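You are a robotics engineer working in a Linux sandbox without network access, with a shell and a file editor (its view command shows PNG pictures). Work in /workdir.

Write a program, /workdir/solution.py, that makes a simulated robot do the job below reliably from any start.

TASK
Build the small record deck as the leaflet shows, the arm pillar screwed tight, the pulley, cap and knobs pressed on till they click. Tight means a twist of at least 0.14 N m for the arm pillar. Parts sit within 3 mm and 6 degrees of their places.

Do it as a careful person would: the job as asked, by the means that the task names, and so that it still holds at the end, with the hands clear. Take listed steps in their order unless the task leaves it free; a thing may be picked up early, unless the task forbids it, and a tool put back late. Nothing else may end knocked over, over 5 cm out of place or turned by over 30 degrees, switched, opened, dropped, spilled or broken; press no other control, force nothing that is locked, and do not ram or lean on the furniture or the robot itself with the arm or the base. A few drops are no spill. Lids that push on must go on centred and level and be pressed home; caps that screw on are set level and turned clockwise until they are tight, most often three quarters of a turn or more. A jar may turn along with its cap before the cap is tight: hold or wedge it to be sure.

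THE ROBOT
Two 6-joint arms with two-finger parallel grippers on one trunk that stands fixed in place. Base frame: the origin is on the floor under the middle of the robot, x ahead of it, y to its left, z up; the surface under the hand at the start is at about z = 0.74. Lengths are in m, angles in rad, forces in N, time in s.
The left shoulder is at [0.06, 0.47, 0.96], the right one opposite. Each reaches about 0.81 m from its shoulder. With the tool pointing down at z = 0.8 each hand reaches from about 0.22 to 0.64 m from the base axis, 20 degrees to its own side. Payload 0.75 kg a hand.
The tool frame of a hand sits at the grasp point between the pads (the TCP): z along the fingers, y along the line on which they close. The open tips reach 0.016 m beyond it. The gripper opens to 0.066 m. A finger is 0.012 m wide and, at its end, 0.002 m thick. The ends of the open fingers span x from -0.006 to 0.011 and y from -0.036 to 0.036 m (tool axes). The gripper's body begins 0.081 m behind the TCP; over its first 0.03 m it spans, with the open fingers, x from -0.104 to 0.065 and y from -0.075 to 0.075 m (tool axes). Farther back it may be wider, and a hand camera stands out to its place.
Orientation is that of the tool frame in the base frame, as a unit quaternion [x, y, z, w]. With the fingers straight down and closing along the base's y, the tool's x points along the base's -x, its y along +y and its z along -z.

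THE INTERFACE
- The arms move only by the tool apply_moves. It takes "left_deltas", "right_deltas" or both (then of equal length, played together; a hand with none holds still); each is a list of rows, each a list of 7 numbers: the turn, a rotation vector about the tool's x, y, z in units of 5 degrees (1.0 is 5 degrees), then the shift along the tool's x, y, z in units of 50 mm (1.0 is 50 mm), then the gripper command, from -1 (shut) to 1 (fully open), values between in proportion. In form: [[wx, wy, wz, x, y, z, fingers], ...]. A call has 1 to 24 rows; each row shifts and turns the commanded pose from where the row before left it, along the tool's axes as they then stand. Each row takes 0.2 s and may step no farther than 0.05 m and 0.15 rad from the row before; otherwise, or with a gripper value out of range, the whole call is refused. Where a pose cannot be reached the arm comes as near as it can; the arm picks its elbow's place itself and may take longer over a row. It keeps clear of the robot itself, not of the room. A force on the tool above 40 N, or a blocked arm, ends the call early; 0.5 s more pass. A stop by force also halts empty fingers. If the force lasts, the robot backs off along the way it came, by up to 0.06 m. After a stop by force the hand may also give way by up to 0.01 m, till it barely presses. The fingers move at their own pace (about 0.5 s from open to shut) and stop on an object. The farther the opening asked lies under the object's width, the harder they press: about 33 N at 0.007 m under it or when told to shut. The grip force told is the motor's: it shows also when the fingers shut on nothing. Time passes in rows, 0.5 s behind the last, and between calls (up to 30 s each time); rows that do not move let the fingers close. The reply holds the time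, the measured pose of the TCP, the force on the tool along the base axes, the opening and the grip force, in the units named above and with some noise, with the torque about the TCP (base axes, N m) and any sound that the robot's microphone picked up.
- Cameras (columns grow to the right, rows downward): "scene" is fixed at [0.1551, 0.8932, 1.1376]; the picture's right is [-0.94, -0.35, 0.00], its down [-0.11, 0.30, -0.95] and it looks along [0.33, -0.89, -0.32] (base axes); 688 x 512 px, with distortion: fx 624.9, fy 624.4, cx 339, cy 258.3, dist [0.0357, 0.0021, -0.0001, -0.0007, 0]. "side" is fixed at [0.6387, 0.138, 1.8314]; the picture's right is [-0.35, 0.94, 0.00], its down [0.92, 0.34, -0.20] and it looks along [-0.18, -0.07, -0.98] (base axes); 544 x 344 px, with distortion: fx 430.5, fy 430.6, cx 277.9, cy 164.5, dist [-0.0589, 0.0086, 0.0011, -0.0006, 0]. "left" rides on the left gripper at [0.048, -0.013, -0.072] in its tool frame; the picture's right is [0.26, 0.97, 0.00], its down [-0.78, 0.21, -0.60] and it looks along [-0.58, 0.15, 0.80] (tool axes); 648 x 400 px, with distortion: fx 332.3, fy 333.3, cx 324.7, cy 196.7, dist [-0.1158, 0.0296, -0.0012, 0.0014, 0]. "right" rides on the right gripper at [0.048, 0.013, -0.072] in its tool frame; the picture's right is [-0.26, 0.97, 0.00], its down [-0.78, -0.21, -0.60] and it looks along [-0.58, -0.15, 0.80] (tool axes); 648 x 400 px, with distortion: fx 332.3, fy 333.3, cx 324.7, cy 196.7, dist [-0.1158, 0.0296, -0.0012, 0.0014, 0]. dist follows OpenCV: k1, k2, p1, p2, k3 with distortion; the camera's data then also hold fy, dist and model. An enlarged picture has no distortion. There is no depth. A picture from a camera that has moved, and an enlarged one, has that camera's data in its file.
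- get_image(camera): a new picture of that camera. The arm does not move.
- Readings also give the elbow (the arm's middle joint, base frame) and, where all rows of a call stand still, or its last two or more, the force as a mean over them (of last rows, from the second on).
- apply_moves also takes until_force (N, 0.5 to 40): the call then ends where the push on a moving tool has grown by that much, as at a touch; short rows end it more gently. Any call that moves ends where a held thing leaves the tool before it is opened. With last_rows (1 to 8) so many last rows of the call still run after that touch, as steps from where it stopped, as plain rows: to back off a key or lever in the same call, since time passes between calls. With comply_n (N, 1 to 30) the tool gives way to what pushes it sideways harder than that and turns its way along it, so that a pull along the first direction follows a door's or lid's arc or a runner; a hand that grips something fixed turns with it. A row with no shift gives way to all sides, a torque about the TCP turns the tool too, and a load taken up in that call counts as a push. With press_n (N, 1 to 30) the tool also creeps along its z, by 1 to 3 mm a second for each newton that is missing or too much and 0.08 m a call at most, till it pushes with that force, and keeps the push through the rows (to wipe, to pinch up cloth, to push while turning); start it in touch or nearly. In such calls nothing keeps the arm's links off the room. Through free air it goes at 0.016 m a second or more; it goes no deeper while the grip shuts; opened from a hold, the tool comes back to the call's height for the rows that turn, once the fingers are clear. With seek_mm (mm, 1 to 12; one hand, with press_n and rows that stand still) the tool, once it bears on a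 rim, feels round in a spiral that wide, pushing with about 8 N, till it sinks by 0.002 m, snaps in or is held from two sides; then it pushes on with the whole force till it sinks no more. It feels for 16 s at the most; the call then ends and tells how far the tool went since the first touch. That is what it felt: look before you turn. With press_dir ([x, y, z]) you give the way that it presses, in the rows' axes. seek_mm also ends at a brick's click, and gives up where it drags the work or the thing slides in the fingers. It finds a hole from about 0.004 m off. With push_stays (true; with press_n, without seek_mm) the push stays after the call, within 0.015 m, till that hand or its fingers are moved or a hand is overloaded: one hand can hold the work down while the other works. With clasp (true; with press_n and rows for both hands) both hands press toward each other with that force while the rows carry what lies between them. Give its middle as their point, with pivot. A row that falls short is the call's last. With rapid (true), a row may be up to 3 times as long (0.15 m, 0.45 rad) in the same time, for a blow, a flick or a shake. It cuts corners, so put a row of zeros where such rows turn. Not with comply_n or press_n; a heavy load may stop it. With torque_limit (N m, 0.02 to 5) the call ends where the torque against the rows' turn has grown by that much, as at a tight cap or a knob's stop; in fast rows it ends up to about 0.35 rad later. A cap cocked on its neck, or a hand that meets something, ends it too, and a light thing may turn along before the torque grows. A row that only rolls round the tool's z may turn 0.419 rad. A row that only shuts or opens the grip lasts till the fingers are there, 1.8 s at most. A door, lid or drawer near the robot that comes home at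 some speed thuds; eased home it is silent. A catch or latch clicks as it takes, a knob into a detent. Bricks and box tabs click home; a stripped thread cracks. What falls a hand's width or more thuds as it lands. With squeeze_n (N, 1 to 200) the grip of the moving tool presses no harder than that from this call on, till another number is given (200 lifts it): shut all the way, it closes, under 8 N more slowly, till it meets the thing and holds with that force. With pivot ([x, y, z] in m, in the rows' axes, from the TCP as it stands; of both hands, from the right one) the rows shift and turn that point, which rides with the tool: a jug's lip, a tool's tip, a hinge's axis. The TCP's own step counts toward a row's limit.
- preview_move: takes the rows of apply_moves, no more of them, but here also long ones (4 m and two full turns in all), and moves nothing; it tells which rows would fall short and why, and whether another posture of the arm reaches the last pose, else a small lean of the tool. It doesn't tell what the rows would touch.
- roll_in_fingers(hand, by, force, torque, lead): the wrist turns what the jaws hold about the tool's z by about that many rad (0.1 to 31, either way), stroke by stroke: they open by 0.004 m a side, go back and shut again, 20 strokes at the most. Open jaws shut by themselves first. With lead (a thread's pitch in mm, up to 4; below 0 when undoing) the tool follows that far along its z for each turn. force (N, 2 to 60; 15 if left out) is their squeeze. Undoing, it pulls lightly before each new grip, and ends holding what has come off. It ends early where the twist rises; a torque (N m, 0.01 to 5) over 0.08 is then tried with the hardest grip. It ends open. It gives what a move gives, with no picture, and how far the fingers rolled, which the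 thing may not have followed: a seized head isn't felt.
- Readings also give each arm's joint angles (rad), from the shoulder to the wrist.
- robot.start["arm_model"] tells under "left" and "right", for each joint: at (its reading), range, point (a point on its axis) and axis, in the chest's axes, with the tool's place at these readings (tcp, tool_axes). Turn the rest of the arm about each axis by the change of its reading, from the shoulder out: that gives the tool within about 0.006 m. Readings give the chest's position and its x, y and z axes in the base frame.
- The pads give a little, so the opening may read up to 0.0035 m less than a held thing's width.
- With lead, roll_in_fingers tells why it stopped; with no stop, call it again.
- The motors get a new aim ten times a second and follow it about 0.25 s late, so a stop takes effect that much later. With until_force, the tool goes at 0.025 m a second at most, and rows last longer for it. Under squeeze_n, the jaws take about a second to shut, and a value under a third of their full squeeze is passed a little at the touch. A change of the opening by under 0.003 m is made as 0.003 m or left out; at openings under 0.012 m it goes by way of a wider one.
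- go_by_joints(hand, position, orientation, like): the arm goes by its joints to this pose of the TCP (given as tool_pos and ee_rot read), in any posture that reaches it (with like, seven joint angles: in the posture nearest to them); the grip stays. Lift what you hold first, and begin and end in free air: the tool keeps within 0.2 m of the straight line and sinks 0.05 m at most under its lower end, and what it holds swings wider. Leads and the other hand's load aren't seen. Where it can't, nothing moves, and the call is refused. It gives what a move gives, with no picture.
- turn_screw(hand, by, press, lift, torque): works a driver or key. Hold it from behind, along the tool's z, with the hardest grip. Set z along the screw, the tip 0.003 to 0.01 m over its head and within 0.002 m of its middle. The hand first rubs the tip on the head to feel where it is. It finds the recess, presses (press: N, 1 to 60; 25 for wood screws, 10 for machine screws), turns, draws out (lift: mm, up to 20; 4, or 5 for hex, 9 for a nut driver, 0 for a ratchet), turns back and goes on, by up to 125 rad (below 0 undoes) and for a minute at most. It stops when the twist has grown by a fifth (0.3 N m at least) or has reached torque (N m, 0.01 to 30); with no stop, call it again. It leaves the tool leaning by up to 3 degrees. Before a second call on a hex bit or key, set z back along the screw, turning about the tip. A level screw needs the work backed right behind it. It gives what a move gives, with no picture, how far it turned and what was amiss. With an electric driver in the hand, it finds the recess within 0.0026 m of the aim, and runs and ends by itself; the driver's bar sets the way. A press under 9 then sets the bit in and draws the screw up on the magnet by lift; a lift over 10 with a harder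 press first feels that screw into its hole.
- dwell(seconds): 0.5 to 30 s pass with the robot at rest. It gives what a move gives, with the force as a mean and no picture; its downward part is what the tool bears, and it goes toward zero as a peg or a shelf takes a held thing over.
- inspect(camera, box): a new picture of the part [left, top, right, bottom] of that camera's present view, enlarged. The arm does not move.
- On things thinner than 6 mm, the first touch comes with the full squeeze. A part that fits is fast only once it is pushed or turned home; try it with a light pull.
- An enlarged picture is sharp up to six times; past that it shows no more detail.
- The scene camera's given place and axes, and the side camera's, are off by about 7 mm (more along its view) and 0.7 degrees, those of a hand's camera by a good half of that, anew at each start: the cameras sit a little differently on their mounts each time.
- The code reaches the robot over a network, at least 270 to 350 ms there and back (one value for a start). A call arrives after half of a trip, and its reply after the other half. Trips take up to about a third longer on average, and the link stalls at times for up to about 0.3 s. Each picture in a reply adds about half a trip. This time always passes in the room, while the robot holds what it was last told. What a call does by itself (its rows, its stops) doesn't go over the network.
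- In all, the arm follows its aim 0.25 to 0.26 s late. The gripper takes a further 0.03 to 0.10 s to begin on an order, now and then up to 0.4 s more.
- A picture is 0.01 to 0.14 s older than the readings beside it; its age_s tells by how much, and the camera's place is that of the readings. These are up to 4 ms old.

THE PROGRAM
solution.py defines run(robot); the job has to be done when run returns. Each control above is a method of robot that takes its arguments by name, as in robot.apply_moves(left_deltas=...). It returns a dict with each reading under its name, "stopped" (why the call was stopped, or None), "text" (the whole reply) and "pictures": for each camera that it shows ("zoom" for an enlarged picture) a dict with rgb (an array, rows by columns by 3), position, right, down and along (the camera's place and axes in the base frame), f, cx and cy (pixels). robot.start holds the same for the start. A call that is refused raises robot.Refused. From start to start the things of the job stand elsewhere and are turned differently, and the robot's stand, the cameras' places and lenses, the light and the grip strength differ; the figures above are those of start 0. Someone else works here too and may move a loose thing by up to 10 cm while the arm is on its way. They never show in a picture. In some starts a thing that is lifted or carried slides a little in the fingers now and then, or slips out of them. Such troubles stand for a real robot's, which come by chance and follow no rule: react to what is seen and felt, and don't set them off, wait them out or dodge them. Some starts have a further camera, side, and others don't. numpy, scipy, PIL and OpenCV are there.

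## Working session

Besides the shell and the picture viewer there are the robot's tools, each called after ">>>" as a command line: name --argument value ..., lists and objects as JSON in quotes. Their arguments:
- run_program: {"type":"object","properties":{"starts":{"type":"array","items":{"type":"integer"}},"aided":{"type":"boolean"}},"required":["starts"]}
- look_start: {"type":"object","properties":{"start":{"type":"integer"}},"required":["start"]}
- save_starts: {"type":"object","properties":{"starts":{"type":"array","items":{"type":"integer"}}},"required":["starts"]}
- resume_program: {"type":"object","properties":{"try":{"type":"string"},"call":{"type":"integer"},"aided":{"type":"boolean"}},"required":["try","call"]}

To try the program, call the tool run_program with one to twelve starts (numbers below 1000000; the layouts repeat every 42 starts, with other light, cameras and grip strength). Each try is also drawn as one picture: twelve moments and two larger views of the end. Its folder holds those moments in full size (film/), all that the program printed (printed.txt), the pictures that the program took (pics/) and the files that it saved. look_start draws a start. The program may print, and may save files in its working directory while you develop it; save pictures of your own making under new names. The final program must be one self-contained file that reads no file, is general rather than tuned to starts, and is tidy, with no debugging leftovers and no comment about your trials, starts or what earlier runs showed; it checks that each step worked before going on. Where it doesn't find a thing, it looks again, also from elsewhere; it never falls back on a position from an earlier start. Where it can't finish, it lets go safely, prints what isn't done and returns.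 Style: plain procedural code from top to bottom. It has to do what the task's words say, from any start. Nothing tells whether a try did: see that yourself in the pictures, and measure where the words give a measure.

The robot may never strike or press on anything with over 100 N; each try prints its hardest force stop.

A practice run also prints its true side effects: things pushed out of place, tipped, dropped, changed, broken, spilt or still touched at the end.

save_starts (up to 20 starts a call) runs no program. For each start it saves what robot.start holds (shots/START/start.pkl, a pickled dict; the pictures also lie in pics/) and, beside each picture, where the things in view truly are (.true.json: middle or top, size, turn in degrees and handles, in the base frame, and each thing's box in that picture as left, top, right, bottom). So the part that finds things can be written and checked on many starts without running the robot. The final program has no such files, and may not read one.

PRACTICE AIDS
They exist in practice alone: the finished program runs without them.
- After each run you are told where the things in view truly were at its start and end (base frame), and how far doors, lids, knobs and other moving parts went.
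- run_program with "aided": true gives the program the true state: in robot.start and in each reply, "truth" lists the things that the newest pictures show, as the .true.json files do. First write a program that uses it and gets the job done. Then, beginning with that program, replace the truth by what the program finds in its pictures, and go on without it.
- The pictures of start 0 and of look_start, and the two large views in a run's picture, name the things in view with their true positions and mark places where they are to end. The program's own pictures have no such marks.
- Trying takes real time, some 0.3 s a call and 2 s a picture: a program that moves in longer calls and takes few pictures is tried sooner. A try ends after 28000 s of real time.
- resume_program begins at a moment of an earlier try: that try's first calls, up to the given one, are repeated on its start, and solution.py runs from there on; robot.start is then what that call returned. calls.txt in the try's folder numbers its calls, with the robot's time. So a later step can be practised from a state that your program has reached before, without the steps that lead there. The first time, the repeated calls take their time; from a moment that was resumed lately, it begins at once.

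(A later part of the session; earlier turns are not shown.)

```bash
cd /workdir && cat src/i_planning.py src/k_handling.py
```

```text
# ---------------------------------------------------------------- planning
# A part goes to its seat in one grasp, or by way of put-downs that let it change hands or be turned over.

BACK_OFF, LIFT = 0.035, 0.04
FAIR_COST = 1.2


def list_liberties():
    """Ways of bending a grasp in a tight place, the mildest first: (cost, change of the tool's pose, finger room)."""
    pad = frame(PAD_POINTS[1])
    turns = [(0, np.zeros(3))] + [(angle / 12, axis * angle * side * DEG) for side in (-1, 1)
                                  for axis, angle in ((EX, 10), (EZ, 14), (EX, 18), (EX, 26))]
    return sorted([(cost + 0.2 * abs(aside) + 0.2 * back + 0.05 * (12 - room),
                    frame((aside * MM, 0, -back * MM)) @ pad @ frame(R=rot(turn)) @ inv(pad), room * MM)
                   for cost, turn in turns for aside in (0, -2.5, 2.5) for back in (0, 2.5) for room in (12, 6)],
                  key=lambda liberty: liberty[0])


LIBERTIES = list_liberties()


def reach_margin(arm, T):
    q = joints_for(arm, T) - S.calibration[arm.state][:6]
    return np.minimum(q - JOINT_LOW, JOINT_HIGH - q).min(-1)


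def moved(poses, shifts):
    poses = poses.copy()
    poses[..., :3, 3] += shifts
    return poses


def tool_costs(arm, tools, gap, ground, approach):
    """What speaks against each of these tool poses, which the held part reaches by the move `approach`."""
    costs, live = np.full(len(tools), np.inf), np.flatnonzero(tools[:, 2, 2] < -0.35)
    stages = np.array([tools[live], moved(tools[live], -BACK_OFF * tools[live, :3, 2]), moved(tools[live], -approach)])
    margin = np.minimum(reach_margin(arm, stages).min(0), reach_margin(arm, moved(stages[2], EZ * 0.01)))
    points, maps = hand_points(gap)
    good = margin > 0
    for every in (12, 1):
        good[good] = clearance(ground, stages[:, good], points[::every], maps[::every]).min(0) > 0.3 * MM
    free = clearance(ground, stages[:, good], points, maps + 1).min(0)
    costs[live[good]] = (0.25 * (1 + stages[0, good, 2, 2]) + 4 * np.clip(0.25 - margin[good], 0, None) ** 2
                         + np.interp(free, np.array([-20, -2, 0, 3]) * MM, (1.0, 0.6, 0.2, 0))
                         + 0.02 * np.abs(joints_for(arm, stages[0, good])[:, 5]))
    return costs


def grasp_costs(part, grasps, pose, ground, approach=-EZ * LIFT, liberty=LIBERTIES[0]):
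    """For each arm and grasp: the least cost of holding the part at this pose, and the tool pose that has it."""
    tools = pose @ part.symmetries @ (grasps.poses @ liberty[1])[:, None]
    costs = np.zeros((len(S.arms),) + tools.shape[:2])
    for n, arm in enumerate(S.arms):
        for width in set(grasps.widths):
            alike = tools[grasps.widths == width]
            costs[n, grasps.widths == width] = tool_costs(
                arm, alike.reshape(-1, 4, 4), width + liberty[2], ground, approach).reshape(alike.shape[:2])
        if part.mass:  # It is best held near the shoulder, and not rolled over on its way.
            roll = (joints_for(arm, tools) - arm.q)[..., 3::2].sum(-1) * (arm.held is part)
            costs[n] += overload(arm, tools, part.mass) + 0.3 * part.mass * np.clip(np.abs(roll) - 1, 0, None)
    return costs.min(2) + liberty[0], tools[np.arange(len(tools)), costs.argmin(2)]


def lifting_costs(part, tools):
    """For each arm and grasp: what speaks against raising the part from these tool poses."""
    return (part.mass > 0) * np.array([overload(arm, own, part.mass) / 0.06 for arm, own in zip(S.arms, tools)]) ** 2


def seat_costs(part, grasps, ground):
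    """The costs of holding the part at its seat; a hand that lies nearly flat can't guide it straight down."""
    costs, tools = grasp_costs(part, grasps, base_pose(part) @ part.seat, ground, run_in(part))
    return 2 * costs + np.interp(-tools[..., 2, 2], (0.45, 0.55), (0 if part.level else 1.3, 0)), tools


def free_spots(part, ground):
    """Level places with room for the part, first those that both arms reach best. A wide part may overhang an edge."""
    spots = []
    for height in (S.board[2, 3], plinth_pose()[2, 3]):
        level, clear = (cv2.distanceTransform((rise < 0.7 * MM).astype(np.uint8), cv2.DIST_L2, 5) * MM
                        for rise in (np.abs(ground[EXACT] - height), ground[EXACT] - height))
        grid = np.argwhere(level[::8, ::8] > min(part.radius, 0.04) + 0.008) * 8
        cramped = part.round * (clear[tuple(grid.T)] < part.radius + 0.008)
        spots.append(np.c_[grid * MM + MAP_CORNER, np.full(len(grid), height), 2 * cramped - 1.5 * np.minimum(level[tuple(grid.T)], 0.07)])
    spots, chosen = np.vstack(spots), []
    if not len(spots):
        raise Setback("there is no room to put it down")
    distances = np.array([np.linalg.norm(spots[:, :2] - arm.shoulder[:2], axis=1) for arm in S.arms])
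    for unease in [distances.max(0)] * 4 + [np.abs(own - 0.5) for own in distances] * 2:
        unease = unease + spots[:, 3]
        for spot in chosen:
            unease = unease + (np.linalg.norm(spots[:, :3] - spot, axis=1) < 0.05)
        chosen.append(spots[unease.argmin(), :3])
    return chosen


def stop_overs(part, ground):
    """The poses in which the part may be set down, each with the cost of getting from there to the seat, and that
    cost for each arm and grasp with the part in the hand."""
    places = []
    for spot in free_spots(part, ground):
        for stance in part.stances:
            for R in headings(part, stance, 12) if stance is not UPRIGHT or part.stands else []:
                pose = resting(part, R, spot)
                if clearance(ground, pose, part.skin, ROOMY) > -5 * MM:
                    costs, tools = grasp_costs(part, part.grasps, pose, ground)
                    places.append(SimpleNamespace(pose=pose, costs=costs, lifting=lifting_costs(part, tools),
                                                  risk=1.3 if part.round and abs(R[2, 2]) < 0.5 else 1.0))
    ahead = seat_costs(part, part.grasps, ground)[0]
    for _ in range(4):
        for place in places:
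            place.ahead = place.risk + (place.costs + place.lifting + ahead + part.grasps.costs).min()
            ahead = np.minimum(ahead, place.costs + place.ahead)
    return places, ahead


def plan_pick(part, to_seat=True):
    """The arm, tool pose and grasp with which the best way to the seat begins, or else just the easiest;
    None if there is no way."""
    ground, pose, best = ground_map(bodies([part])), pose_of(part), None
    ahead, places = (seat_costs(part, part.grasps, ground)[0], None) if to_seat else (0 * part.mishaps, [])
    if not np.isfinite(ahead).any():
        return None
    for liberty in LIBERTIES:
        start, tools = grasp_costs(part, part.grasps, pose, ground, run_in(part) if part.mounted else -EZ * LIFT, liberty)
        start = start + lifting_costs(part, tools) + part.grasps.costs + part.mishaps
        if places is None and (start + ahead).min() > FAIR_COST:
            places, ahead = stop_overs(part, ground)
        n, grasp = np.unravel_index((start + ahead).argmin(), ahead.shape)
        if (start + ahead)[n, grasp] < (best.cost if best else np.inf):
            held = inv(tools[n, grasp] @ inv(liberty[1])) @ pose
            best = SimpleNamespace(arm=S.arms[n], tool=tools[n, grasp], grasp=grasp, part_in_hand=held, width=part.grasps.widths[grasp],
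                                   room=liberty[2], cost=(start + ahead)[n, grasp], own_cost=start[n, grasp], places=places)
        if best and best.own_cost < liberty[0] + 0.6:
            break
    return best


def plan_place(arm, places):
    """Where the held part goes next: the tool's pose, and whether that is at the part's seat. None if nowhere."""
    part, n, ground = arm.held, S.arms.index(arm), ground_map(bodies())
    grasps = SimpleNamespace(poses=inv(arm.grasp)[None], widths=np.array([arm.gap]))
    costs, tools = seat_costs(part, grasps, ground)
    options = [(costs[n, 0], tools[n, 0], True)]
    if costs[n, 0] > FAIR_COST:
        for place in places or stop_overs(part, ground)[0]:
            costs, tools = grasp_costs(part, grasps, place.pose, ground)
            options.append((costs[n, 0] + min(place.ahead, 20), tools[n, 0], False))
    cost, tool, final = min(options, key=lambda option: option[0])
    return (tool, final) if np.isfinite(cost) else None


# ---------------------------------------------------------------- measuring a part from near

def box_round(part, pose, margin):
    return (carry(pose, part.shape.corners)[:, None] + margin * np.r_[np.eye(3), -np.eye(3)]).reshape(-1, 3)


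def spread_of(part, pose, shift, turn):
    """The covariance of a twist of the part's pose, from the spreads of its core along and about the axes."""
    return np.linalg.inv(about(pose, part.core.centre, stiffness(shift, turn)))


def nearest_free_arm(place):
    return min(S.arms, key=lambda arm: norm(place - arm.shoulder) + (arm.held is not None))


def cartridge_evidence(part, pose, view):
    """Red (above 0) or no red where only this way round of the headshell would show its cartridge, in square mm."""
    cartridge, eye = part.shape.solids[1:], carry(inv(pose), view.pose[:3, 3])
    points = skin(SimpleNamespace(solids=cartridge), 0.5 * MM)
    points = points[~hidden(part.shape.solids, points, eye) & shown(view, carry(pose, points)) & ~hidden(
        cartridge, carry(END_FOR_END, 1.5 * points - 0.5 * eye), carry(END_FOR_END, eye), -0.4 * MM)]
    if not len(points):
        return 0.0
    pixels, depth = project(view, carry(pose, points))
    cell = 0.7 * MM * view.f / depth.mean()
    tints = np.log((sample(view.levels[0], np.unique(np.round(pixels / cell), axis=0) * cell) + 6) / (view.arm.green + 6))
    return 0.5 * np.clip((tints[:, 0] - tints[:, 1] - 0.33) / 0.2, -1, 1).sum()


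def settle_direction(part, arm, views):
    """The headshell's ends look alike but for the cartridge under one of them, so it is also seen from low down."""
    place, ground = carry(part.pose, part.middle), ground_map(bodies())
    side_on = wrap(2 * (heading(part.pose[:3, 0]) - heading(place - arm.shoulder))) / 2
    evidence = 0.0
    for turn in (side_on, side_on - 0.7 * np.sign(side_on), -side_on):
        T = viewpoint(arm, ground, place, 0.15, turn, 0.95)
        views += [] if T is None else [look_from(arm, T, box_round(part, part.pose, 0.008))]
        while views:
            view = facing(views.pop(), bodies([part])[2:])
            pose = fit_near(part.shape, part.pose, view, spread_of(part, part.pose, 1.5 * MM, 0.02)).pose
            evidence += cartridge_evidence(part, pose, view) - cartridge_evidence(part, pose @ END_FOR_END, view)
            note('direction', part, None, [view], evidence)
        if abs(evidence) > 12:
            break
    part.pose = part.pose @ END_FOR_END if evidence < 0 else part.pose


def examine(part):
    """Looks at a loose part from near and from two sides and fits it afresh; returns the merit of that fit."""
    place, ground, views = carry(part.pose, part.middle), ground_map(bodies()), []
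    arm = nearest_free_arm(place)
    for turn in (-0.7, 0.7):
        T = viewpoint(arm, ground, place, 0.14 + part.radius, turn + S.random.uniform(-0.25, 0.25), 0.55)
        views += [] if T is None else [look_from(arm, T, box_round(part, part.pose, 0.015))]
    fits = []
    for reach, lift in np.array([(10, 0), (14, 2.5), (14, -2.5), (24, 1)]) * MM:
        if not any(fit.merit > CLEAR_MERIT for fit in fits):
            fits += filter(None, [search_part(part, views, [carry(part.pose, part.core.centre) - EZ * 0.012], reach, lift)])
    fit = max(fits, key=lambda fit: fit.merit, default=None)
    note('examine', part, fit, views)
    if fit is None or fit.merit < FAIR_MERIT:
        return 0.0
    part.pose = fit.pose
    if part.name == "headshell":
        settle_direction(part, arm, views)
    return fit.merit


def measure(part, expected, view, spread):
    """The part's fit in this view, near the expected pose."""
    fit = fit_near(part.shape, expected, view, spread)
    fit.merit = max(judge(part, fit.pose, [view]), 0.55 * fit.score)  # In the hand's shadow its colour can't be trusted.
    note('measure', part, fit, [view], expected)
    return fit


def measure_grasp(arm, view, known, span):
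    """Fits the held part between the fingers, which keep it centred and square but let it slide and turn.
    One view tells little of depth and tilt, so the known grasp is given up only for a clearly better fit."""
    part, expected, turned = arm.held, view.tool @ known, np.kron(np.eye(2), view.tool[:3, :3])
    bare, fits = SimpleNamespace(**{**vars(view), "blockers": view.blockers[:1]}), []
    for shift, turn in span * np.array([((1.2, 0.35, 2), (0.9, 1.8, 0.9)), ((5, 1, 6), (3.5, 14, 3.5))]):
        spread = turned @ np.diag(np.r_[shift * MM, turn * DEG] ** 2) @ turned.T
        if part.name == "arm":
            spread[3:, 3:] += np.outer(expected[:3, 2], expected[:3, 2]) * (shift[2] * 3.5 * DEG) ** 2
        spread = np.linalg.inv(about(expected, carry(inv(known), PAD_POINTS[1]), np.linalg.inv(spread)))
        fits.append(measure(part, expected, bare, spread))
    slipped = int(fits[1].score > fits[0].score + 0.1)
    if fits[slipped].merit < FAIR_MERIT:
        return False
    arm.grasp = inv(view.tool) @ fits[slipped].pose
    arm.sure_grasp = arm.grasp if slipped else arm.sure_grasp
    return True


def holding(arm):
    return abs(arm.gap + 1.5 * MM - arm.width) < 5 * MM


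def check_grasp(arm):
    """Makes sure that the part is still in the hand, and finds how it sits there."""
    if not holding(arm):
        raise Setback("it is not between the fingers")
    if not measure_grasp(arm, shot(arm, box_round(arm.held, true_tool(arm) @ arm.grasp, 6 * MM)), arm.sure_grasp, 1):
        raise Setback("it is not seen between the fingers")


# ---------------------------------------------------------------- picking up and putting down

def backed(T, distance):
    return shifted(T, -distance * T[:3, 2])


def reach_for(arm, tool, room):
    """Slides the open fingers round what lies at this pose, with this much room between them to spare."""
    must(glide(arm, backed(tool, 0.017)))
    close_in(arm, tool, PAD_POINTS[1], tool[:3, 2], 0.013, 0.2 * room)
    must(glide(arm, backed(tool, 0.002), stride=0.008))
    close_in(arm, tool, PAD_POINTS[1], tool[:3, 2], -0.3 * MM, 1.2 * MM, 2 * MM)


def grip(part, move):
    """Takes hold of the part as planned, after a last look from just before it."""
    arm, planned = move.arm, pose_of(part)
    arm.opening = min(FULL_GAP, move.width + move.room)
    go(arm, backed(move.tool, BACK_OFF))
    view = facing(shot(arm, box_round(part, planned, 8 * MM)), bodies([part])[2:])
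    fit = measure(part, planned, view, spread_of(part, planned, np.array([2.5, 2.5, 1.2]) * MM, 0.03))
    if fit.merit < FAIR_MERIT:
        raise Setback("it is no longer where it was")
    reach_for(arm, fit.pose @ inv(planned) @ move.tool, move.room)
    middle = carry(inv(true_tool(arm)) @ fit.pose @ inv(move.part_in_hand), PAD_POINTS[1])
    set_fingers(arm, 0)
    arm.held, arm.width = part, move.width
    arm.grasp = arm.sure_grasp = shifted(move.part_in_hand, (middle - PAD_POINTS[1]) * (1, 0, 1))
    note('closed', part, None, [], np.r_[arm.gap, middle - PAD_POINTS[1]] * 1000)
    if not holding(arm):
        raise Setback("the fingers have missed it")


def pick_up(part, move):
    """Lifts a loose part, or draws a mounted one off its seat."""
    arm, way_out = move.arm, -run_in(part) if part.mounted else EZ * 0.025
    grip(part, move)
    goal = shifted(true_tool(arm), way_out)
    for share in (0.6, 0):
        must(glide(arm, shifted(goal, -share * way_out), stride=0.006, free=False))
        short = miss_of(arm, goal, np.zeros(3), unit(way_out))[1] - share * norm(way_out)
        if short > (7 if force_on(arm) @ unit(way_out) < -14 else 20) * MM:
            let_go(arm)
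            raise Setback("it does not come away")
    part.pose, part.mounted, part.fastened = None, False, False
    check_grasp(arm)


def let_go(arm):
    """Eases off, opens the fingers and draws them back."""
    lean(arm, np.zeros(3), np.zeros(3))
    set_fingers(arm, arm.width + FINGER_ROOM)
    arm.held = None
    withdraw(arm, backed(true_tool(arm), BACK_OFF))


def put_down(arm, tool):
    part, pose = arm.held, tool @ arm.grasp
    go(arm, shifted(tool, EZ * 0.025))
    check_grasp(arm)
    tool = pose @ inv(arm.grasp)
    must(glide(arm, shifted(tool, EZ * 0.003), stride=0.008))
    for _ in range(3):
        short = miss_of(arm, tool, np.zeros(3), -EZ)[1]
        if short < -1.5 * MM or force_on(arm)[2] > 5.5:
            break
        must(nudge(arm, np.zeros(3), -EZ * (short + 2 * MM), -EZ, free=False))
    part.pose = shifted(true_tool(arm) @ arm.grasp, -EZ * miss_of(arm, tool, np.zeros(3), -EZ)[1])
    note('down', part, None, [], np.r_[(true_tool(arm)[:3, 3] - tool[:3, 3]) * 1000, force_on(arm)])
    let_go(arm)


def set_down(arm):
    """Lowers the held part by feel onto what is under it and lets go."""
    ground = ground_map(bodies())
    for _ in range(40):
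        if force_on(arm)[2] > 6 or clearance(ground, true_tool(arm), *hand_points(arm.gap)) < 2 * MM:
            break
        must(nudge(arm, np.zeros(3), -EZ * 3.5 * MM, -EZ, free=False))
    arm.held.last_seen = true_tool(arm)[:3, 3]
    let_go(arm)


def put_aside(arm):
    """Takes the held part to a free spot and sets it down there, however it sits in the fingers."""
    part, ground, now = arm.held, ground_map(bodies()), true_tool(arm)
    points = np.r_[carry(arm.grasp, part.skin), hand_points(arm.gap)[0]]
    options = []
    for spot in free_spots(part, ground):
        turns = [(0, rot(EZ * turn) @ now[:3, :3]) for turn in np.arange(0, 2 * np.pi, 15 * DEG)]
        turns += [(1.5, tool_turned(heading(spot - arm.shoulder), tilt)) for tilt in GRASP_TILTS[:9]]
        tools = np.array([frame(spot + EZ * (0.012 - (points @ R[2]).min()), R) for _, R in turns])
        costs = tool_costs(arm, tools, arm.gap + FINGER_ROOM, ground, -EZ * 0.01) + [cost for cost, _ in turns]
        options.append((costs.min(), tools[costs.argmin()]))
    go(arm, min(options, key=lambda option: option[0])[1])
    set_down(arm)


# ---------------------------------------------------------------- mounting

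def mounted_things():
    return [(part.shape, pose_of(part)) for part in S.parts if part.mounted]


def find_plinth():
    """Sights the plinth from several sides: where it was, else wherever a hand's camera or the scene camera shows it."""
    before, arm = (S.calibration.copy(), S.doubt.copy()), nearest_free_arm(plinth_pose()[:3, 3])
    for camera, shift, turn in ((None, 0.002, 0.01), (arm.name, 0.005, 0.02), ("scene", 0.015, 0.04)):
        S.calibration, S.doubt = before[0].copy(), before[1].copy()
        if camera:
            coarse, old = plinth_seen_by(camera), S.calibration[PLINTH_STATE]
            S.calibration[PLINTH_STATE] = *coarse[:2, 3], old[2], old[3] + wrap(heading(coarse[:3, 0]) - old[3])
        loosen_plinth(shift, turn)
        poses = [viewpoint(arm, ground_map(bodies()), plinth_pose()[:3, 3], 0.27, side, 0.5)
                 for side in np.array([-0.7, 0, 0.7]) + S.random.uniform(-0.25, 0.25)]
        if sum(sight_plinth(look_from(arm, T), mounted_things(), 0.5) for T in poses if T is not None) > 1:
            S.plinth_sure = True
            return
    S.calibration, S.doubt = before
    loosen_plinth(0, 0)
    raise Setback("the plinth cannot be found")


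def find_board():
    """Fits the board afresh; if it has been shoved, what lies loose on it has gone along."""
    before = S.board
    fit_board(survey(carry(before, BOARD.corners[1::2])), before)
    note('board', None, None, [], twist_between(before, S.board) * U6)
    for part in S.parts:
        if part.pose is not None and not part.mounted:
            part.pose = S.board @ inv(before) @ part.pose


def measure_base(part, view):
    """Where the part's base stands as seen from the hand, in the frame in which the hand's pose is reckoned."""
    if len(visible_edges(SHAPES["plinth"], plinth_pose(), facing(view, mounted_things()), 4)[0]) > 70:
        if not sight_plinth(view, mounted_things()) and not S.plinth_sure:
            raise Setback("the plinth is not where it was")
    pose = base_pose(part)
    if part.base:
        base = part_named(part.base)
        fit = measure(base, pose, facing(view, bodies([base])[2:]),
                      spread_of(base, pose, np.array([0.6, 0.6, 0.4]) * MM, np.array([0.4, 0.4, 1.8]) * DEG))
        if fit.merit < FAIR_MERIT and part.level:
            raise Setback("the %s is not where it was" % base.label)
        pose = fit.pose if fit.merit > FAIR_MERIT else pose
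    return true_tool(view.arm, view.q) @ inv(view.tool) @ pose


def nearest_seat(part, base, pose):
    """Among the poses that count as seated on this base, the one turned most like the given pose."""
    seats = base @ part.seat @ part.symmetries
    seat = seats[(seats[:, :3, :3] * pose[:3, :3]).sum((1, 2)).argmax()]
    return seat @ frame(R=rot(EZ * rotvec(seat[:3, :3].T @ pose[:3, :3]) * part.round))


def line_up(arm, tool):
    """Brings the held part to just before its seat; returns the tool's pose at the seat, the way in and the point
    of the part that goes first, in the tool's frame."""
    part = arm.held
    go(arm, shifted(tool, EZ * 0.01 - run_in(part)))
    check_grasp(arm)
    for last in (False, True):
        view = shot(arm)
        base = measure_base(part, view)
        if last and not measure_grasp(arm, view, arm.grasp, 0.6):
            check_grasp(arm)
        tool, way = nearest_seat(part, base, true_tool(arm) @ arm.grasp) @ inv(arm.grasp), base[:3, :3] @ part.way
        if not last or norm(twist_between(true_tool(arm), tool)[3:]) > 2 * DEG:
            must(glide(arm, shifted(tool, EZ * 0.002 * part.level - run_in(part)), stride=0.006))
    mouths = np.array([part.mouth, 2 * part.middle - part.mouth][:1 + part.two_faced])
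    return tool, way, carry(arm.grasp, mouths[(carry(tool @ arm.grasp, mouths) @ way).argmax()])


def slide_in(arm, tool, way, mouth):
    """Slides the part toward its seat in short steps; returns how far short of it it has come to rest."""
    part, pull = arm.held, side_pull(arm, mouth, way)
    across, short = miss_of(arm, tool, mouth, way)
    for step in range(24):
        if step == 0 or (step < 8 and short > part.depth - 0.5 * MM and norm(across) > 1 * MM):
            close_in(arm, tool, mouth, way, part.depth + 1 * MM, 0.6 * MM, 2 * MM)
            across, short = miss_of(arm, tool, mouth, way)
            aim = short
        before, entering, held_back = short, short > part.depth - 4 * MM, (short - aim - 0.5 * MM) * (short < part.depth + 0.5 * MM)
        aim = max(min(aim, short) - (2 if entering else 6) * MM, min(short, 0) - 3 * MM)
        share = 0.8 if short > part.depth - 1.5 * MM else 0.4
        must(nudge(arm, mouth, across * share + way * (short - aim) + pull * max(held_back, min(short, 0) - aim, 0), way,
                   free=aim > part.depth))
        across, short = miss_of(arm, tool, mouth, way)
        note('slide', arm.held, None, [], np.r_[np.r_[aim, short, across] * 1000, force_on(arm)])
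        base_has_moved = part.level and -8 * MM < short < min(-1.5 * MM, before - 0.7 * MM)
        if short - aim > (3.5 if part.level and entering else 5) * MM or (aim < -2.9 * MM and not base_has_moved):
            break
    return short


def push_in(arm, tool, way, mouth):
    """Leans on a part that has entered for as long as it gives, and harder where it doesn't.
    A part that goes on level is kept at its height: lifting the tone arm by it would prise the cap off."""
    part, (first, short), down = arm.held, miss_of(arm, tool, mouth, way), 0
    forces = {"headshell": [7], "counterweight": [7, 10, 12]}.get(part.name, [7, 11, 12])
    while forces and short > (2.5 if part.fastening else 1.2) * MM:
        must(lean(arm, way * forces[0] - EZ * down, mouth))
        before, (across, short) = short, miss_of(arm, tool, mouth, way)
        forces = forces[1:] if before - short < 0.8 * MM else forces
        down = np.clip(down + 1500 * (first - across)[2], -6, 8)
        note('lean', part, None, [], np.r_[short * 1000, force_on(arm), down])


def is_on(arm, tool, way, mouth):
    """Whether the held part has gone on far enough to be let go."""
    part = arm.held
    enough = {"click": 4, "screw": 5.3, None: 9 if part.level else 14}[part.fastening] * MM
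    return miss_of(arm, tool, mouth, way)[1] < max(4.5 * MM, part.depth - enough) or part.fastened


def back_out(arm, tool, way, mouth):
    """Draws the held part back from its seat and sets it straight again; false if it has not come clear."""
    lean(arm, np.zeros(3), mouth)
    across, short = miss_of(arm, tool, mouth, way)
    withdraw(arm, shifted(tool, -across - way * max(short, norm(run_in(arm.held)))))
    return miss_of(arm, tool, mouth, way)[1] > arm.held.depth


def feel_in(arm, tool, way, mouth):
    """Tries the reckoned place and then those round it till the part goes on. It comes from the side toward which
    a touch makes it swerve least, and each time from above, so that the joints' play is taken up alike."""
    part, pull = arm.held, side_pull(arm, mouth, way)
    first = (EZ if part.level else unit(pull)) * (1.4 + 0.7 * arm.mishaps) * MM
    offsets = [0.4 * MM * pull / max(norm(pull), 0.6)] + [rot(way * angle * DEG) @ first for angle in (0, 180, 60, 240, 120, 300)]
    for n, offset in enumerate(offsets):
        for height in (0.008, 0.002 * part.level) if n else ():
            must(glide(arm, shifted(tool, offset + EZ * height - run_in(part)), stride=0.006))
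        short = slide_in(arm, shifted(tool, offset), way, mouth)
        if short < part.depth - 4 * MM and part.fastening != "screw":
            push_in(arm, tool, way, mouth)
        note('tried', arm.held, None, [], np.r_[offset * 1000, short * 1000, twist_between(true_tool(arm), tool)[3:] / DEG])
        if is_on(arm, tool, way, mouth) or not back_out(arm, tool, way, mouth):
            return


def install(arm, tool):
    """Puts the held part on its seat. Once it has entered, it is let go there rather than torn away."""
    part = arm.held
    tool, way, mouth = line_up(arm, tool)
    S.plinth_sure = False
    attempt(part.label, feel_in, arm, tool, way, mouth)
    loosen_plinth(*((1.5 * MM, 0.6 * DEG) if part.level else (0.5 * MM, 0.15 * DEG)))
    if not is_on(arm, tool, way, mouth):
        attempt(part.label, back_out, arm, tool, way, mouth)
        if miss_of(arm, tool, mouth, way)[1] > part.depth - 3 * MM:
            raise Setback("it did not go on")
    part.pose = inv(plinth_pose()) @ nearest_seat(part, base_pose(part), true_tool(arm) @ arm.grasp)
    part.mounted = True
    let_go(arm)


def push_on(part, short):
    """Takes hold of a part that has stuck this far short of its seat and pushes it farther."""
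    move, way = plan_pick(part, to_seat=False), unit(run_in(part))
    if move is None:
        raise Setback("it cannot be reached")
    grip(part, move)
    S.plinth_sure = False
    loosen_plinth(2 * MM, 0.8 * DEG)
    push_in(move.arm, shifted(true_tool(move.arm), way * (short + 1 * MM)), way, carry(move.arm.grasp, part.middle))
    part.pose = inv(plinth_pose()) @ nearest_seat(part, base_pose(part), pose_of(part))
    let_go(move.arm)


def seat_error(part):
    """Looks at a mounted part: how far it is short of its seat, how far to the side of it, and how much turned."""
    arm, fits = nearest_free_arm(pose_of(part)[:3, 3]), []
    for span, side, slope in ((1, 0, 0.9), (3, 0.9, 0.75), (3, -0.9, 0.75)):
        T = viewpoint(arm, ground_map(bodies()), carry(pose_of(part), part.middle), 0.13 + part.radius,
                      side + S.random.uniform(-0.5, 0.5), slope)
        if T is None or (fits and fits[-1].merit > GOOD_MERIT):
            continue
        base = measure_base(part, look_from(arm, T))
        seat, way = nearest_seat(part, base, pose_of(part)), base[:3, :3] @ part.way
        view = facing(shot(arm, box_round(part, seat, 8 * MM)), bodies([part])[2:])
        spread = spread_of(part, seat, 0.6 * MM * span, np.array([1.5, 1.5, 3]) * DEG * span)
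        spread[:3, :3] += np.outer(way, way) * (4 * MM) ** 2
        fits.append(measure(part, seat, view, spread))
        fits[-1].on_base = inv(base) @ fits[-1].pose
    fit = max(fits, key=lambda fit: fit.merit, default=None)
    if fit is None or fit.merit < FAIR_MERIT:
        part.last_seen, part.pose, part.mounted = pose_of(part)[:3, 3], None, False
        raise Setback("it is not on its seat")
    part.pose = inv(plinth_pose()) @ base_pose(part) @ fit.on_base
    seat = nearest_seat(part, np.eye(4), fit.on_base)
    miss = carry(seat, part.core.centre) - carry(fit.on_base, part.core.centre)
    note('seated', part, None, [], fit.on_base[:3, 3] * 1000)
    return miss @ part.way, norm(np.cross(miss, part.way)), norm(twist_between(fit.on_base, seat)[3:])
```

```bash
cd /workdir && cat src/n_job.py src/m_room.py; cat exp/run_a.py exp/run_two.py exp/sh1.py; cat src/y_dev.py
```

```text
# ---------------------------------------------------------------- the job

TRIES = 10


def locate(part):
    """Makes sure where a loose part lies; if it has gone, looks round its last place and then everywhere."""
    doubtful, searches = [], ((0, 0), (0.13, 0.06), (0.25, 0.06), (np.inf, 0.08), (np.inf, 0.2))
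    for radius, margin in searches if part.vain_searches < 3 else searches[:1]:
        if radius == np.inf:
            for other in S.parts:
                other.pose = other.pose if other.mounted else None
        if radius == np.inf or (radius and part.last_seen is not None):
            points = table_points(margin)
            if radius < np.inf:
                points = points[np.linalg.norm((points - part.last_seen)[:, :2], axis=1) < radius]
            find_parts(survey(points))
        if part.pose is not None:
            place = carry(part.pose, part.core.centre)
            part.last_seen = place if part.last_seen is None or not radius else part.last_seen
            merit = examine(part)
            if merit > GOOD_MERIT:
                part.last_seen, part.not_at = place, []
                return
            doubtful += [(merit, part.pose)] if merit else []
            part.pose, part.not_at = None, part.not_at + [place] * (radius > 0)
    part.not_at, part.vain_searches = [], part.vain_searches + 1
    if not doubtful:
        raise Setback("it cannot be found")
    part.pose = max(doubtful, key=lambda pair: pair[0])[1]


def fetch(part):
    stranded = stranded_knob(part)
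    move = None if stranded else plan_pick(part)
    if move is None:
        return make_room(stranded or part)
    note('plan', part, None, [], (move.arm.name, round(angle_between(move.tool[:3, 2], -EZ) / DEG), round(move.own_cost, 2), round(move.cost, 2)))
    part.places, part.move = move.places, move
    pick_up(part, move)


def finish(part):
    """Looks how a mounted part sits, and fastens it, pushes it farther, takes it off again or counts it as done."""
    short, aside, turned = seat_error(part)
    note('error', part, None, [], np.array([short * 1000, aside * 1000, turned / DEG]))
    entered = aside < 2.5 * MM and turned < 9 * DEG and short < part.depth - 3 * MM
    if entered and part.fastening and not part.fastened and part.efforts < 5:
        part.efforts += 1
        if part.fastening == "click":
            press_home(part)
        else:
            screw_tight(part, short)
    elif -2.8 * MM < short < {"click": 2.8, "screw": 1.4, None: 1.8}[part.fastening] * MM and aside < 2.5 * MM and turned < 5 * DEG:
        part.pose, part.done = inv(plinth_pose()) @ nearest_seat(part, base_pose(part), pose_of(part)), True
    elif part.doubts < 1 or part.fastened:
        part.doubts += 1
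        part.fastened &= part.fastening == "click"
    elif entered and not part.fastening and short > 1.8 * MM and part.efforts < 2:
        part.efforts += 1
        push_on(part, short)
    else:
        part.doubts = 0
        fetch(part)
        raise Setback("it did not sit right")


def advance(part):
    """Takes the next step toward having the part in its place."""
    holder = next((arm for arm in S.arms if arm.held is part), None)
    if holder:
        goal = plan_place(holder, part.places) if holder.mishaps < (1 if part.level else 3) else None
        if goal is None:
            put_aside(holder)
        else:
            (install if goal[1] else put_down)(holder, goal[0])
        holder.mishaps = 0
    elif part.mounted:
        finish(part)
    else:
        locate(part)
        fetch(part)


def recover(part):
    """After a setback: lets go of what isn't carried, and makes sure where the plinth and the board stand."""
    if part.move:
        part.mishaps[S.arms.index(part.move.arm), part.move.grasp] += 0.1
    for arm in S.arms:
        if arm.held and (arm.held.pose is not None or not holding(arm)):
            part.last_seen = true_tool(arm)[:3, 3]
            let_go(arm)
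            seat = base_pose(part) @ part.seat
            if part.pose is None and norm(part.last_seen - seat[:3, 3]) < 0.1:
                part.pose, part.mounted = inv(plinth_pose()) @ seat, True  # It may have stayed on its seat.
        arm.mishaps = arm.mishaps + 1 if arm.held else 0
    find_plinth()
    find_board()


def attempt(label, step, *arguments):
    """Takes a step; if it goes wrong in any way, says so and returns false."""
    try:
        step(*arguments)
    except Exception as reason:
        print("%s: %s" % (label, reason))
        note('SETBACK', None, None, [], '%s: %s' % (label, reason if isinstance(reason, Setback) else traceback.format_exc()))
        return False
    return True


def mount(part):
    """Works on the part till it is done; false if too much has gone wrong before that."""
    setbacks, upset = 0, False
    for _ in range(6 * TRIES):
        upset = not attempt(part.label, recover if upset else advance, part)
        setbacks += upset
        if part.done or setbacks > TRIES:
            break
    return part.done


def on_the_brink(part):
    """Whether the part lies on its round side at the board's very edge, from where a jolt would send it rolling off."""
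    x, y, _ = np.abs(carry(inv(S.board) @ part.pose, part.core.centre))
    return part.round and abs(part.pose[2, 2]) < 0.3 and abs(max(x - 0.39, y - 0.16)) < 4 * MM


def lift_away(part):
    locate(part)
    move = plan_pick(part, to_seat=False)
    if move and on_the_brink(part):
        pick_up(part, move)


def get_ready(camera):
    views = look_round(camera)
    learn_green(views)
    S.parts, S.first_plinth = list_parts(), plinth_pose()
    find_parts(views)
    note('found', None, None, views, ['%s %.2f' % (p.name[:4], p.fit.merit) for p in S.parts if p.pose is not None])


def mount_all():
    """Mounts what is not done, always the first such part in the leaflet; false if one cannot be mounted."""
    for _ in range(2 * len(S.parts)):
        part = next((part for part in S.parts if not part.done), None)
        if part is None:
            return True
        note('checkpoint', part, None, [])
        if not mount(part):
            break
    return False


def build():
    """Mounts the parts, then looks again at those that only rest on their seats."""
    for part in S.parts:
        if part.pose is not None and on_the_brink(part):
            attempt(part.label, lift_away, part)
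            clear_hands()
            attempt(part.label, locate, part)
    if mount_all():
        part_named("headshell").done = part_named("counterweight").done = False
        mount_all()


def clear_hand(arm, at_once):
    if arm.held and arm.held.pose is not None:
        let_go(arm)
    elif arm.held:
        (set_down if at_once else put_aside)(arm)
    park(arm)


def clear_hands():
    for arm in sorted(S.arms, key=lambda arm: arm.held is None):
        for at_once in (False, False, True, True):
            if attempt(arm.name + " hand", clear_hand, arm, at_once):
                break


def run(robot):
    start_up(robot)
    if any(attempt("looking round", get_ready, camera) for camera in ("scene", "right", "left")):
        build()
    clear_hands()
    faults = [part.label + (" is not in its place" if not part.done else " is not known to be fast")
              for part in S.parts or list_parts() if not part.done or (part.fastening and not part.fastened)]
    print("Not done: " + "; ".join(faults) if faults else "The record deck is built.")


# ---------------------------------------------------------------- making room
# Where the plinth stands so that a part or its seat is out of reach, it is drawn aside by one of its bare posts.

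FEET = np.array([(x, y, 0) for x in (-122, 122) for y in (-82, 82)]) * MM
MOST_SHIFT, MOST_TURN = 0.04, 20 * DEG
POST = SimpleNamespace(symmetries=np.array([np.eye(4), END_FOR_END]), mass=0,
                       grasps=grasps_of(cylinder(3, -10, 0, "metal").solids, [((0, 0, -3.5), EX, 6)]))


def place_plinth(pose):
    S.calibration[PLINTH_STATE] = *pose[:3, 3], heading(pose[:3, 0])


def dragged(pose, post, shift):
    """The plinth's pose after this point of it has been drawn along, with its four feet sliding."""
    for _ in range(8):
        lever = pose[:3, :3] @ post
        turn = np.cross(lever, shift / 8)[2] / (FEET[0] @ FEET[0] + lever @ lever)
        pose = shifted(turned_about(pose, carry(pose, post), turn), shift / 8)
    return pose


def overhang(pose):
    """How far the outermost foot of the plinth would stand beyond the board's edge."""
    return (np.abs(carry(inv(S.board) @ pose, FEET)) - BOARD.corners.max(0))[:, :2].max()


def possible_drags():
    """The ways of drawing the plinth that a hand can make, which leave it on the board, clear of all else
    and near where it first stood."""
    pose, ground = plinth_pose(), ground_map(bodies())
    floor = ground_map(bodies()[:2] + [(part.shape, part.pose) for part in S.parts if part.pose is not None and not part.mounted])
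    outline_points, drags = skin(SimpleNamespace(solids=SHAPES["plinth"].solids[:1]), 5 * MM), []
    for part in S.parts:
        post = part.seat[:3, 3] + EZ * part.depth
        for angle in np.arange(0, 2 * np.pi, np.pi / 8) if part.name in ("idler", "pillar", "knob") and not part.mounted else ():
            way = rot(EZ * angle) @ EX
            costs, tools = grasp_costs(POST, POST.grasps, frame(carry(pose, post), rot(EZ * angle)), ground)
            for distance in np.arange(0.01, 0.085, 0.01):
                end = dragged(pose, post, way * distance)
                change = twist_between(S.first_plinth, end)
                reached = [np.where(reach_margin(arm, moved(own, way * (distance + 0.01))) > 0.05, 0, np.inf)
                           for arm, own in zip(S.arms, tools)]
                efforts = costs + POST.grasps.costs + reached
                if (not np.isfinite(efforts).any() or norm(change[:2]) > MOST_SHIFT or abs(change[5]) > MOST_TURN
                        or overhang(end) > max(overhang(pose), -0.01)
                        or height_at(floor[ROOMY], carry(end, outline_points)).max() > S.board[2, 3] + 6 * MM):
                    break
                n, grasp = np.unravel_index(efforts.argmin(), efforts.shape)
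                drags.append(SimpleNamespace(arm=S.arms[n], tool=inv(pose) @ tools[n, grasp], post=post, way=way,
                                             distance=distance, end=end, cost=efforts.min() + 4 * distance))
    return drags


def fitting_cost(part):
    """How hard the part is to seat or to press home, whichever is worse; pressing needs some reach to spare."""
    seating = seat_costs(part, part.grasps, ground_map(bodies([part])))[0].min()
    if part.fastening != "click":
        return seating
    pressing, arm, tool, _ = plan_press(part)
    return max(seating, min(pressing + 25 * max(0.08 - reach_margin(arm, tool), 0), 4))


def awkwardness(part, plinth):
    """How hard the part would be to take up and to fit with the plinth at this pose."""
    now = plinth_pose()
    place_plinth(plinth)
    cost, ground = fitting_cost(part), ground_map(bodies([part]))
    if np.isfinite(cost) and part.pose is not None:
        cost += min(grasp_costs(part, part.grasps, pose_of(part), ground, liberty=liberty)[0].min() for liberty in LIBERTIES[:40:8])
    place_plinth(now)
    return cost


def stranded_knob(part):
    """A knob whose seat is all but out of reach, while the post that this part is about to cover can still be drawn."""
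    if part.name not in ("pillar", "knob") or part.looked_ahead:
        return None
    part.looked_ahead = True
    return next((knob for knob in S.parts if knob.name == "knob" and not knob.mounted and fitting_cost(knob) > FAIR_COST), None)


def grip_post(arm, tool):
    """Shuts the fingers on a post of the plinth. One view leaves its distance in doubt, so after a miss they go farther."""
    arm.width = POST.grasps.widths[0]
    arm.opening = arm.width + FINGER_ROOM
    go(arm, backed(plinth_pose() @ tool, BACK_OFF))
    sight_plinth(shot(arm), mounted_things())
    S.plinth_sure = False
    for farther in (0, 3 * MM, 5.5 * MM):
        reach_for(arm, plinth_pose() @ tool @ frame(farther * unit(PAD_POINTS[1] - arm.mount[:3, 3])), FINGER_ROOM)
        set_fingers(arm, 0)
        note('post', None, None, [], (farther, arm.gap))
        if arm.gap > 2 * MM:
            return
        let_go(arm)
    raise Setback("the fingers have missed the plinth's post")


def drag_plinth(drag):
    """Draws the plinth along in short steps, pulling harder where it sticks and less where it runs ahead."""
    arm, point, force = drag.arm, PAD_POINTS[1], 6
    grip_post(arm, drag.tool)
    start = true_tool(arm)
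    goal, short = shifted(start, drag.way * drag.distance), drag.distance
    for _ in range(40):
        step = min(short, 6 * MM)
        aim = reading_for(arm, shifted(goal, -drag.way * (short - step))) + strain_for(arm, drag.way * force, point)
        if short < 4 * MM or force > 26 or arm.gap < 2 * MM or not follow(arm, np.array([aim] * 2), free=False):
            break
        short, before = miss_of(arm, goal, point, drag.way)[1], short
        force = max(force + min(600 * (step - before + short), 2.5), 0)
        note('drag', None, None, [], np.r_[force, short * 1000, miss_of(arm, goal, point, drag.way)[0] * 1000, force_on(arm), arm.gap * 1000])
    place_plinth(dragged(plinth_pose(), drag.post, (carry(true_tool(arm), point) - carry(start, point)) * (1, 1, 0)))
    loosen_plinth(5 * MM, 2 * DEG)
    let_go(arm)
    find_plinth()


def make_room(part):
    costs = [(drag.cost + 2 * awkwardness(part, drag.end), drag) for drag in possible_drags()]
    cost, drag = min(costs, key=lambda pair: pair[0], default=(np.inf, None))
    if not np.isfinite(cost):
        raise Setback("no hand can bring it to its place")
    note('room', part, None, [], (drag.arm.name, drag.post, drag.way, drag.distance, drag.cost, cost))
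    drag_plinth(drag)
whole_job=run
def run(robot): dev_run(robot,whole_job)
def job(robot):
    start_up(robot); get_ready('scene')
    for part in S.parts:
        if part.pose is not None and on_the_brink(part):
            attempt(part.label, lift_away, part); clear_hands(); attempt(part.label, locate, part)
    for part in S.parts[:2]:
        note('checkpoint', part, None, []); mount(part)
    note('checkpoint', S.parts[2], None, [])
def run(robot): dev_run(robot,job)
def show(tag,arm):
    T=chain(arm,arm.q)[0]
    print(tag,'q',np.round(arm.q,3).tolist(),'lead',np.round(arm.aim-arm.q,3).tolist()[1:3],'d %.3f z %.3f'%(norm((T[:3,3]-arm.shoulder)[:2]),T[2,3]),'F',force_on(arm),(S.reading['stopped'] or '')[:50])
def probe(arm,n=5):
    for k in range(n):
        ok=command(arm,[arm.aim+np.array([0,-0.012,0,0,0.012,0])*j for j in (1,2)]); show('up',arm)
        if not ok: break
def job(robot):
    restore(robot,'/workdir/runs/042_start34/ck_3platter.pkl')
    arm=S.arms[1]; arm.opening=0; guess_command(arm); S.arms[0].opening=S.arms[0].gap
    take_reading(robot.dwell(seconds=0.5))
    arm.aim=arm.q+np.array([0,-0.04,0,0,0,0])
    show('start',arm)
    probe(arm,3)
    command(arm,np.linspace(arm.aim,arm.aim+np.array([0,0,-0.15,0,0.15,0]),6)[1:]); show('elbow',arm)
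    take_reading(robot.dwell(seconds=3)); show('dwell',arm)
    probe(arm,3)
def run(robot): dev_run(robot,job)


# ================================================================ development hooks
import pickle, time, traceback, os
np.set_printoptions(precision=2,suppress=True,linewidth=220)
U6=np.r_[[1000]*3,[57.3]*3]
DEV=SimpleNamespace(views=[],calls=[],n=0,k=0,last_truth=None,log=None,t0=time.time())
class Spy:
    def __init__(s,r): s.r=r; s.start=r.start; s.Refused=r.Refused
    def __getattr__(s,name):
        def call(**k):
            DEV.n+=1; r=getattr(s.r,name)(**k)
            DEV.calls.append((name,k,{a:b for a,b in r.items() if a!='pictures'}))
            if r.get('truth'): DEV.last_truth=r['truth']
            extra=[l for l in r.get('text','').split('\n') if l and not l.startswith(('left','right','t:','chest'))]
            if name not in('get_image','inspect') and (r.get('stopped') or any(w in r['text'] for w in('heard','reach'))): log('  !',name,r.get('stopped'),' | '.join(extra)[:300])
            return r
        return call
def log(*a):
    if DEV.log is None: DEV.log=open('log.txt','w')
    print('%4d %4.0f'%(DEV.n,time.time()-DEV.t0),*a,file=DEV.log,flush=True)
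def dev_draw(view,items,scale=1):
    img=np.ascontiguousarray(view.rgb[:,:,::-1])
    for k,(shape,T) in enumerate(items):
        e,px,n,d=visible_edges(shape,T,view,7)
        for p in px: cv2.circle(img,(int(p[0]*16),int(p[1]*16)),14,[(0,255,0),(255,0,255),(0,255,255),(255,255,0)][k%4],-1,cv2.LINE_AA,4)
    return img
def dev_pack(v):
    d={k:x for k,x in vars(v).items() if k not in('levels','cache','arm','blockers','carried','rgb')}
    d['png']=cv2.imencode('.jpg',v.rgb,[cv2.IMWRITE_JPEG_QUALITY,95,cv2.IMWRITE_JPEG_SAMPLING_FACTOR,cv2.IMWRITE_JPEG_SAMPLING_FACTOR_444])[1]; d['arm']=v.arm.name; d['gap']=v.arm.gap
    return d
def note(what,part,fit,views,more=None):
    if what=='checkpoint':
        if os.path.exists('ck_%d%s.pkl'%([p is part for p in S.parts].index(True),part.name)): return log('AGAIN',part.name)
        take_reading(S.robot.dwell(seconds=0.5)); return checkpoint('%d%s'%([p is part for p in S.parts].index(True),part.name))
    if what=='found': DEV.views=views; dev_dump(board=S.board); DEV.views=views=[]
    DEV.k+=1; s=''
    if fit is not None:
        s='merit %.2f edge %.2f n %d'%(getattr(fit,'merit',0),fit.score,fit.count)
        if what=='measure' or what=='plinth': s+=' moved %s'%(twist_between(more,fit.pose)*U6); more=None
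        else: s+=' at %s axis %s'%(carry(fit.pose,part.middle)*1000,fit.pose[:3,2])
    name=part.name if part else 'plinth'
    for i,v in enumerate(views):
        os.makedirs('n',exist_ok=True)
        cv2.imwrite('n/%03d_%s_%s%d.jpg'%(DEV.k,what,name,i),dev_draw(v,[(SHAPES[name],fit.pose)] if fit else []))
    if views: pickle.dump(dict(views=[dict(dev_pack(v),blockers=v.blockers) for v in views],pose=fit and fit.pose,name=name,green=views[0].arm.__dict__.get('green')),open('n/%03d.pkl'%DEV.k,'wb'))
    log('#%d'%DEV.k,what,name,s,'' if more is None else more)
def dev_dump(**more):
    pickle.dump(dict(views=[dev_pack(v) for v in DEV.views],calls=DEV.calls,n0=DEV.n-len(DEV.calls),cal=S.calibration,doubt=S.doubt,
        mounts={a.name:(a.mount,a.given_mount) for a in S.arms},**more),open('dev.pkl','wb'))
def checkpoint(tag):
    robot=S.robot; S.robot=None; reading=S.reading; S.reading={k:v for k,v in reading.items() if k!='pictures'}
    for seen in S.sightings: seen.rgb=None
    pickle.dump((vars(S),DEV.n),open('ck_%s.pkl'%tag,'wb')); S.robot=robot; log('CHECKPOINT',tag,DEV.n)
def restore(robot,path):
    d,DEV.n=pickle.load(open(path,'rb')); vars(S).update(d); S.robot=robot
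    old=S.parts; S.parts=list_parts()
    for a,b in zip(old,S.parts):
        for key in ('pose','mounted','fastened','done','last_seen','clicks'):
            if hasattr(a,key): setattr(b,key,getattr(a,key))
        for arm in S.arms:
            if arm.held is a: arm.held=b
    if 'left_tool_pos' in robot.start: take_reading(robot.start)
def dev_run(robot,job):
    robot=Spy(robot)
    try: job(robot)
    except Exception: log(traceback.format_exc()); print('CRASH')
    pickle.dump((DEV.calls),open('calls.pkl','wb'))
def true_of(label):
    return [t for t in (DEV.last_truth or []) if label.split()[-1] in t['name']]
```

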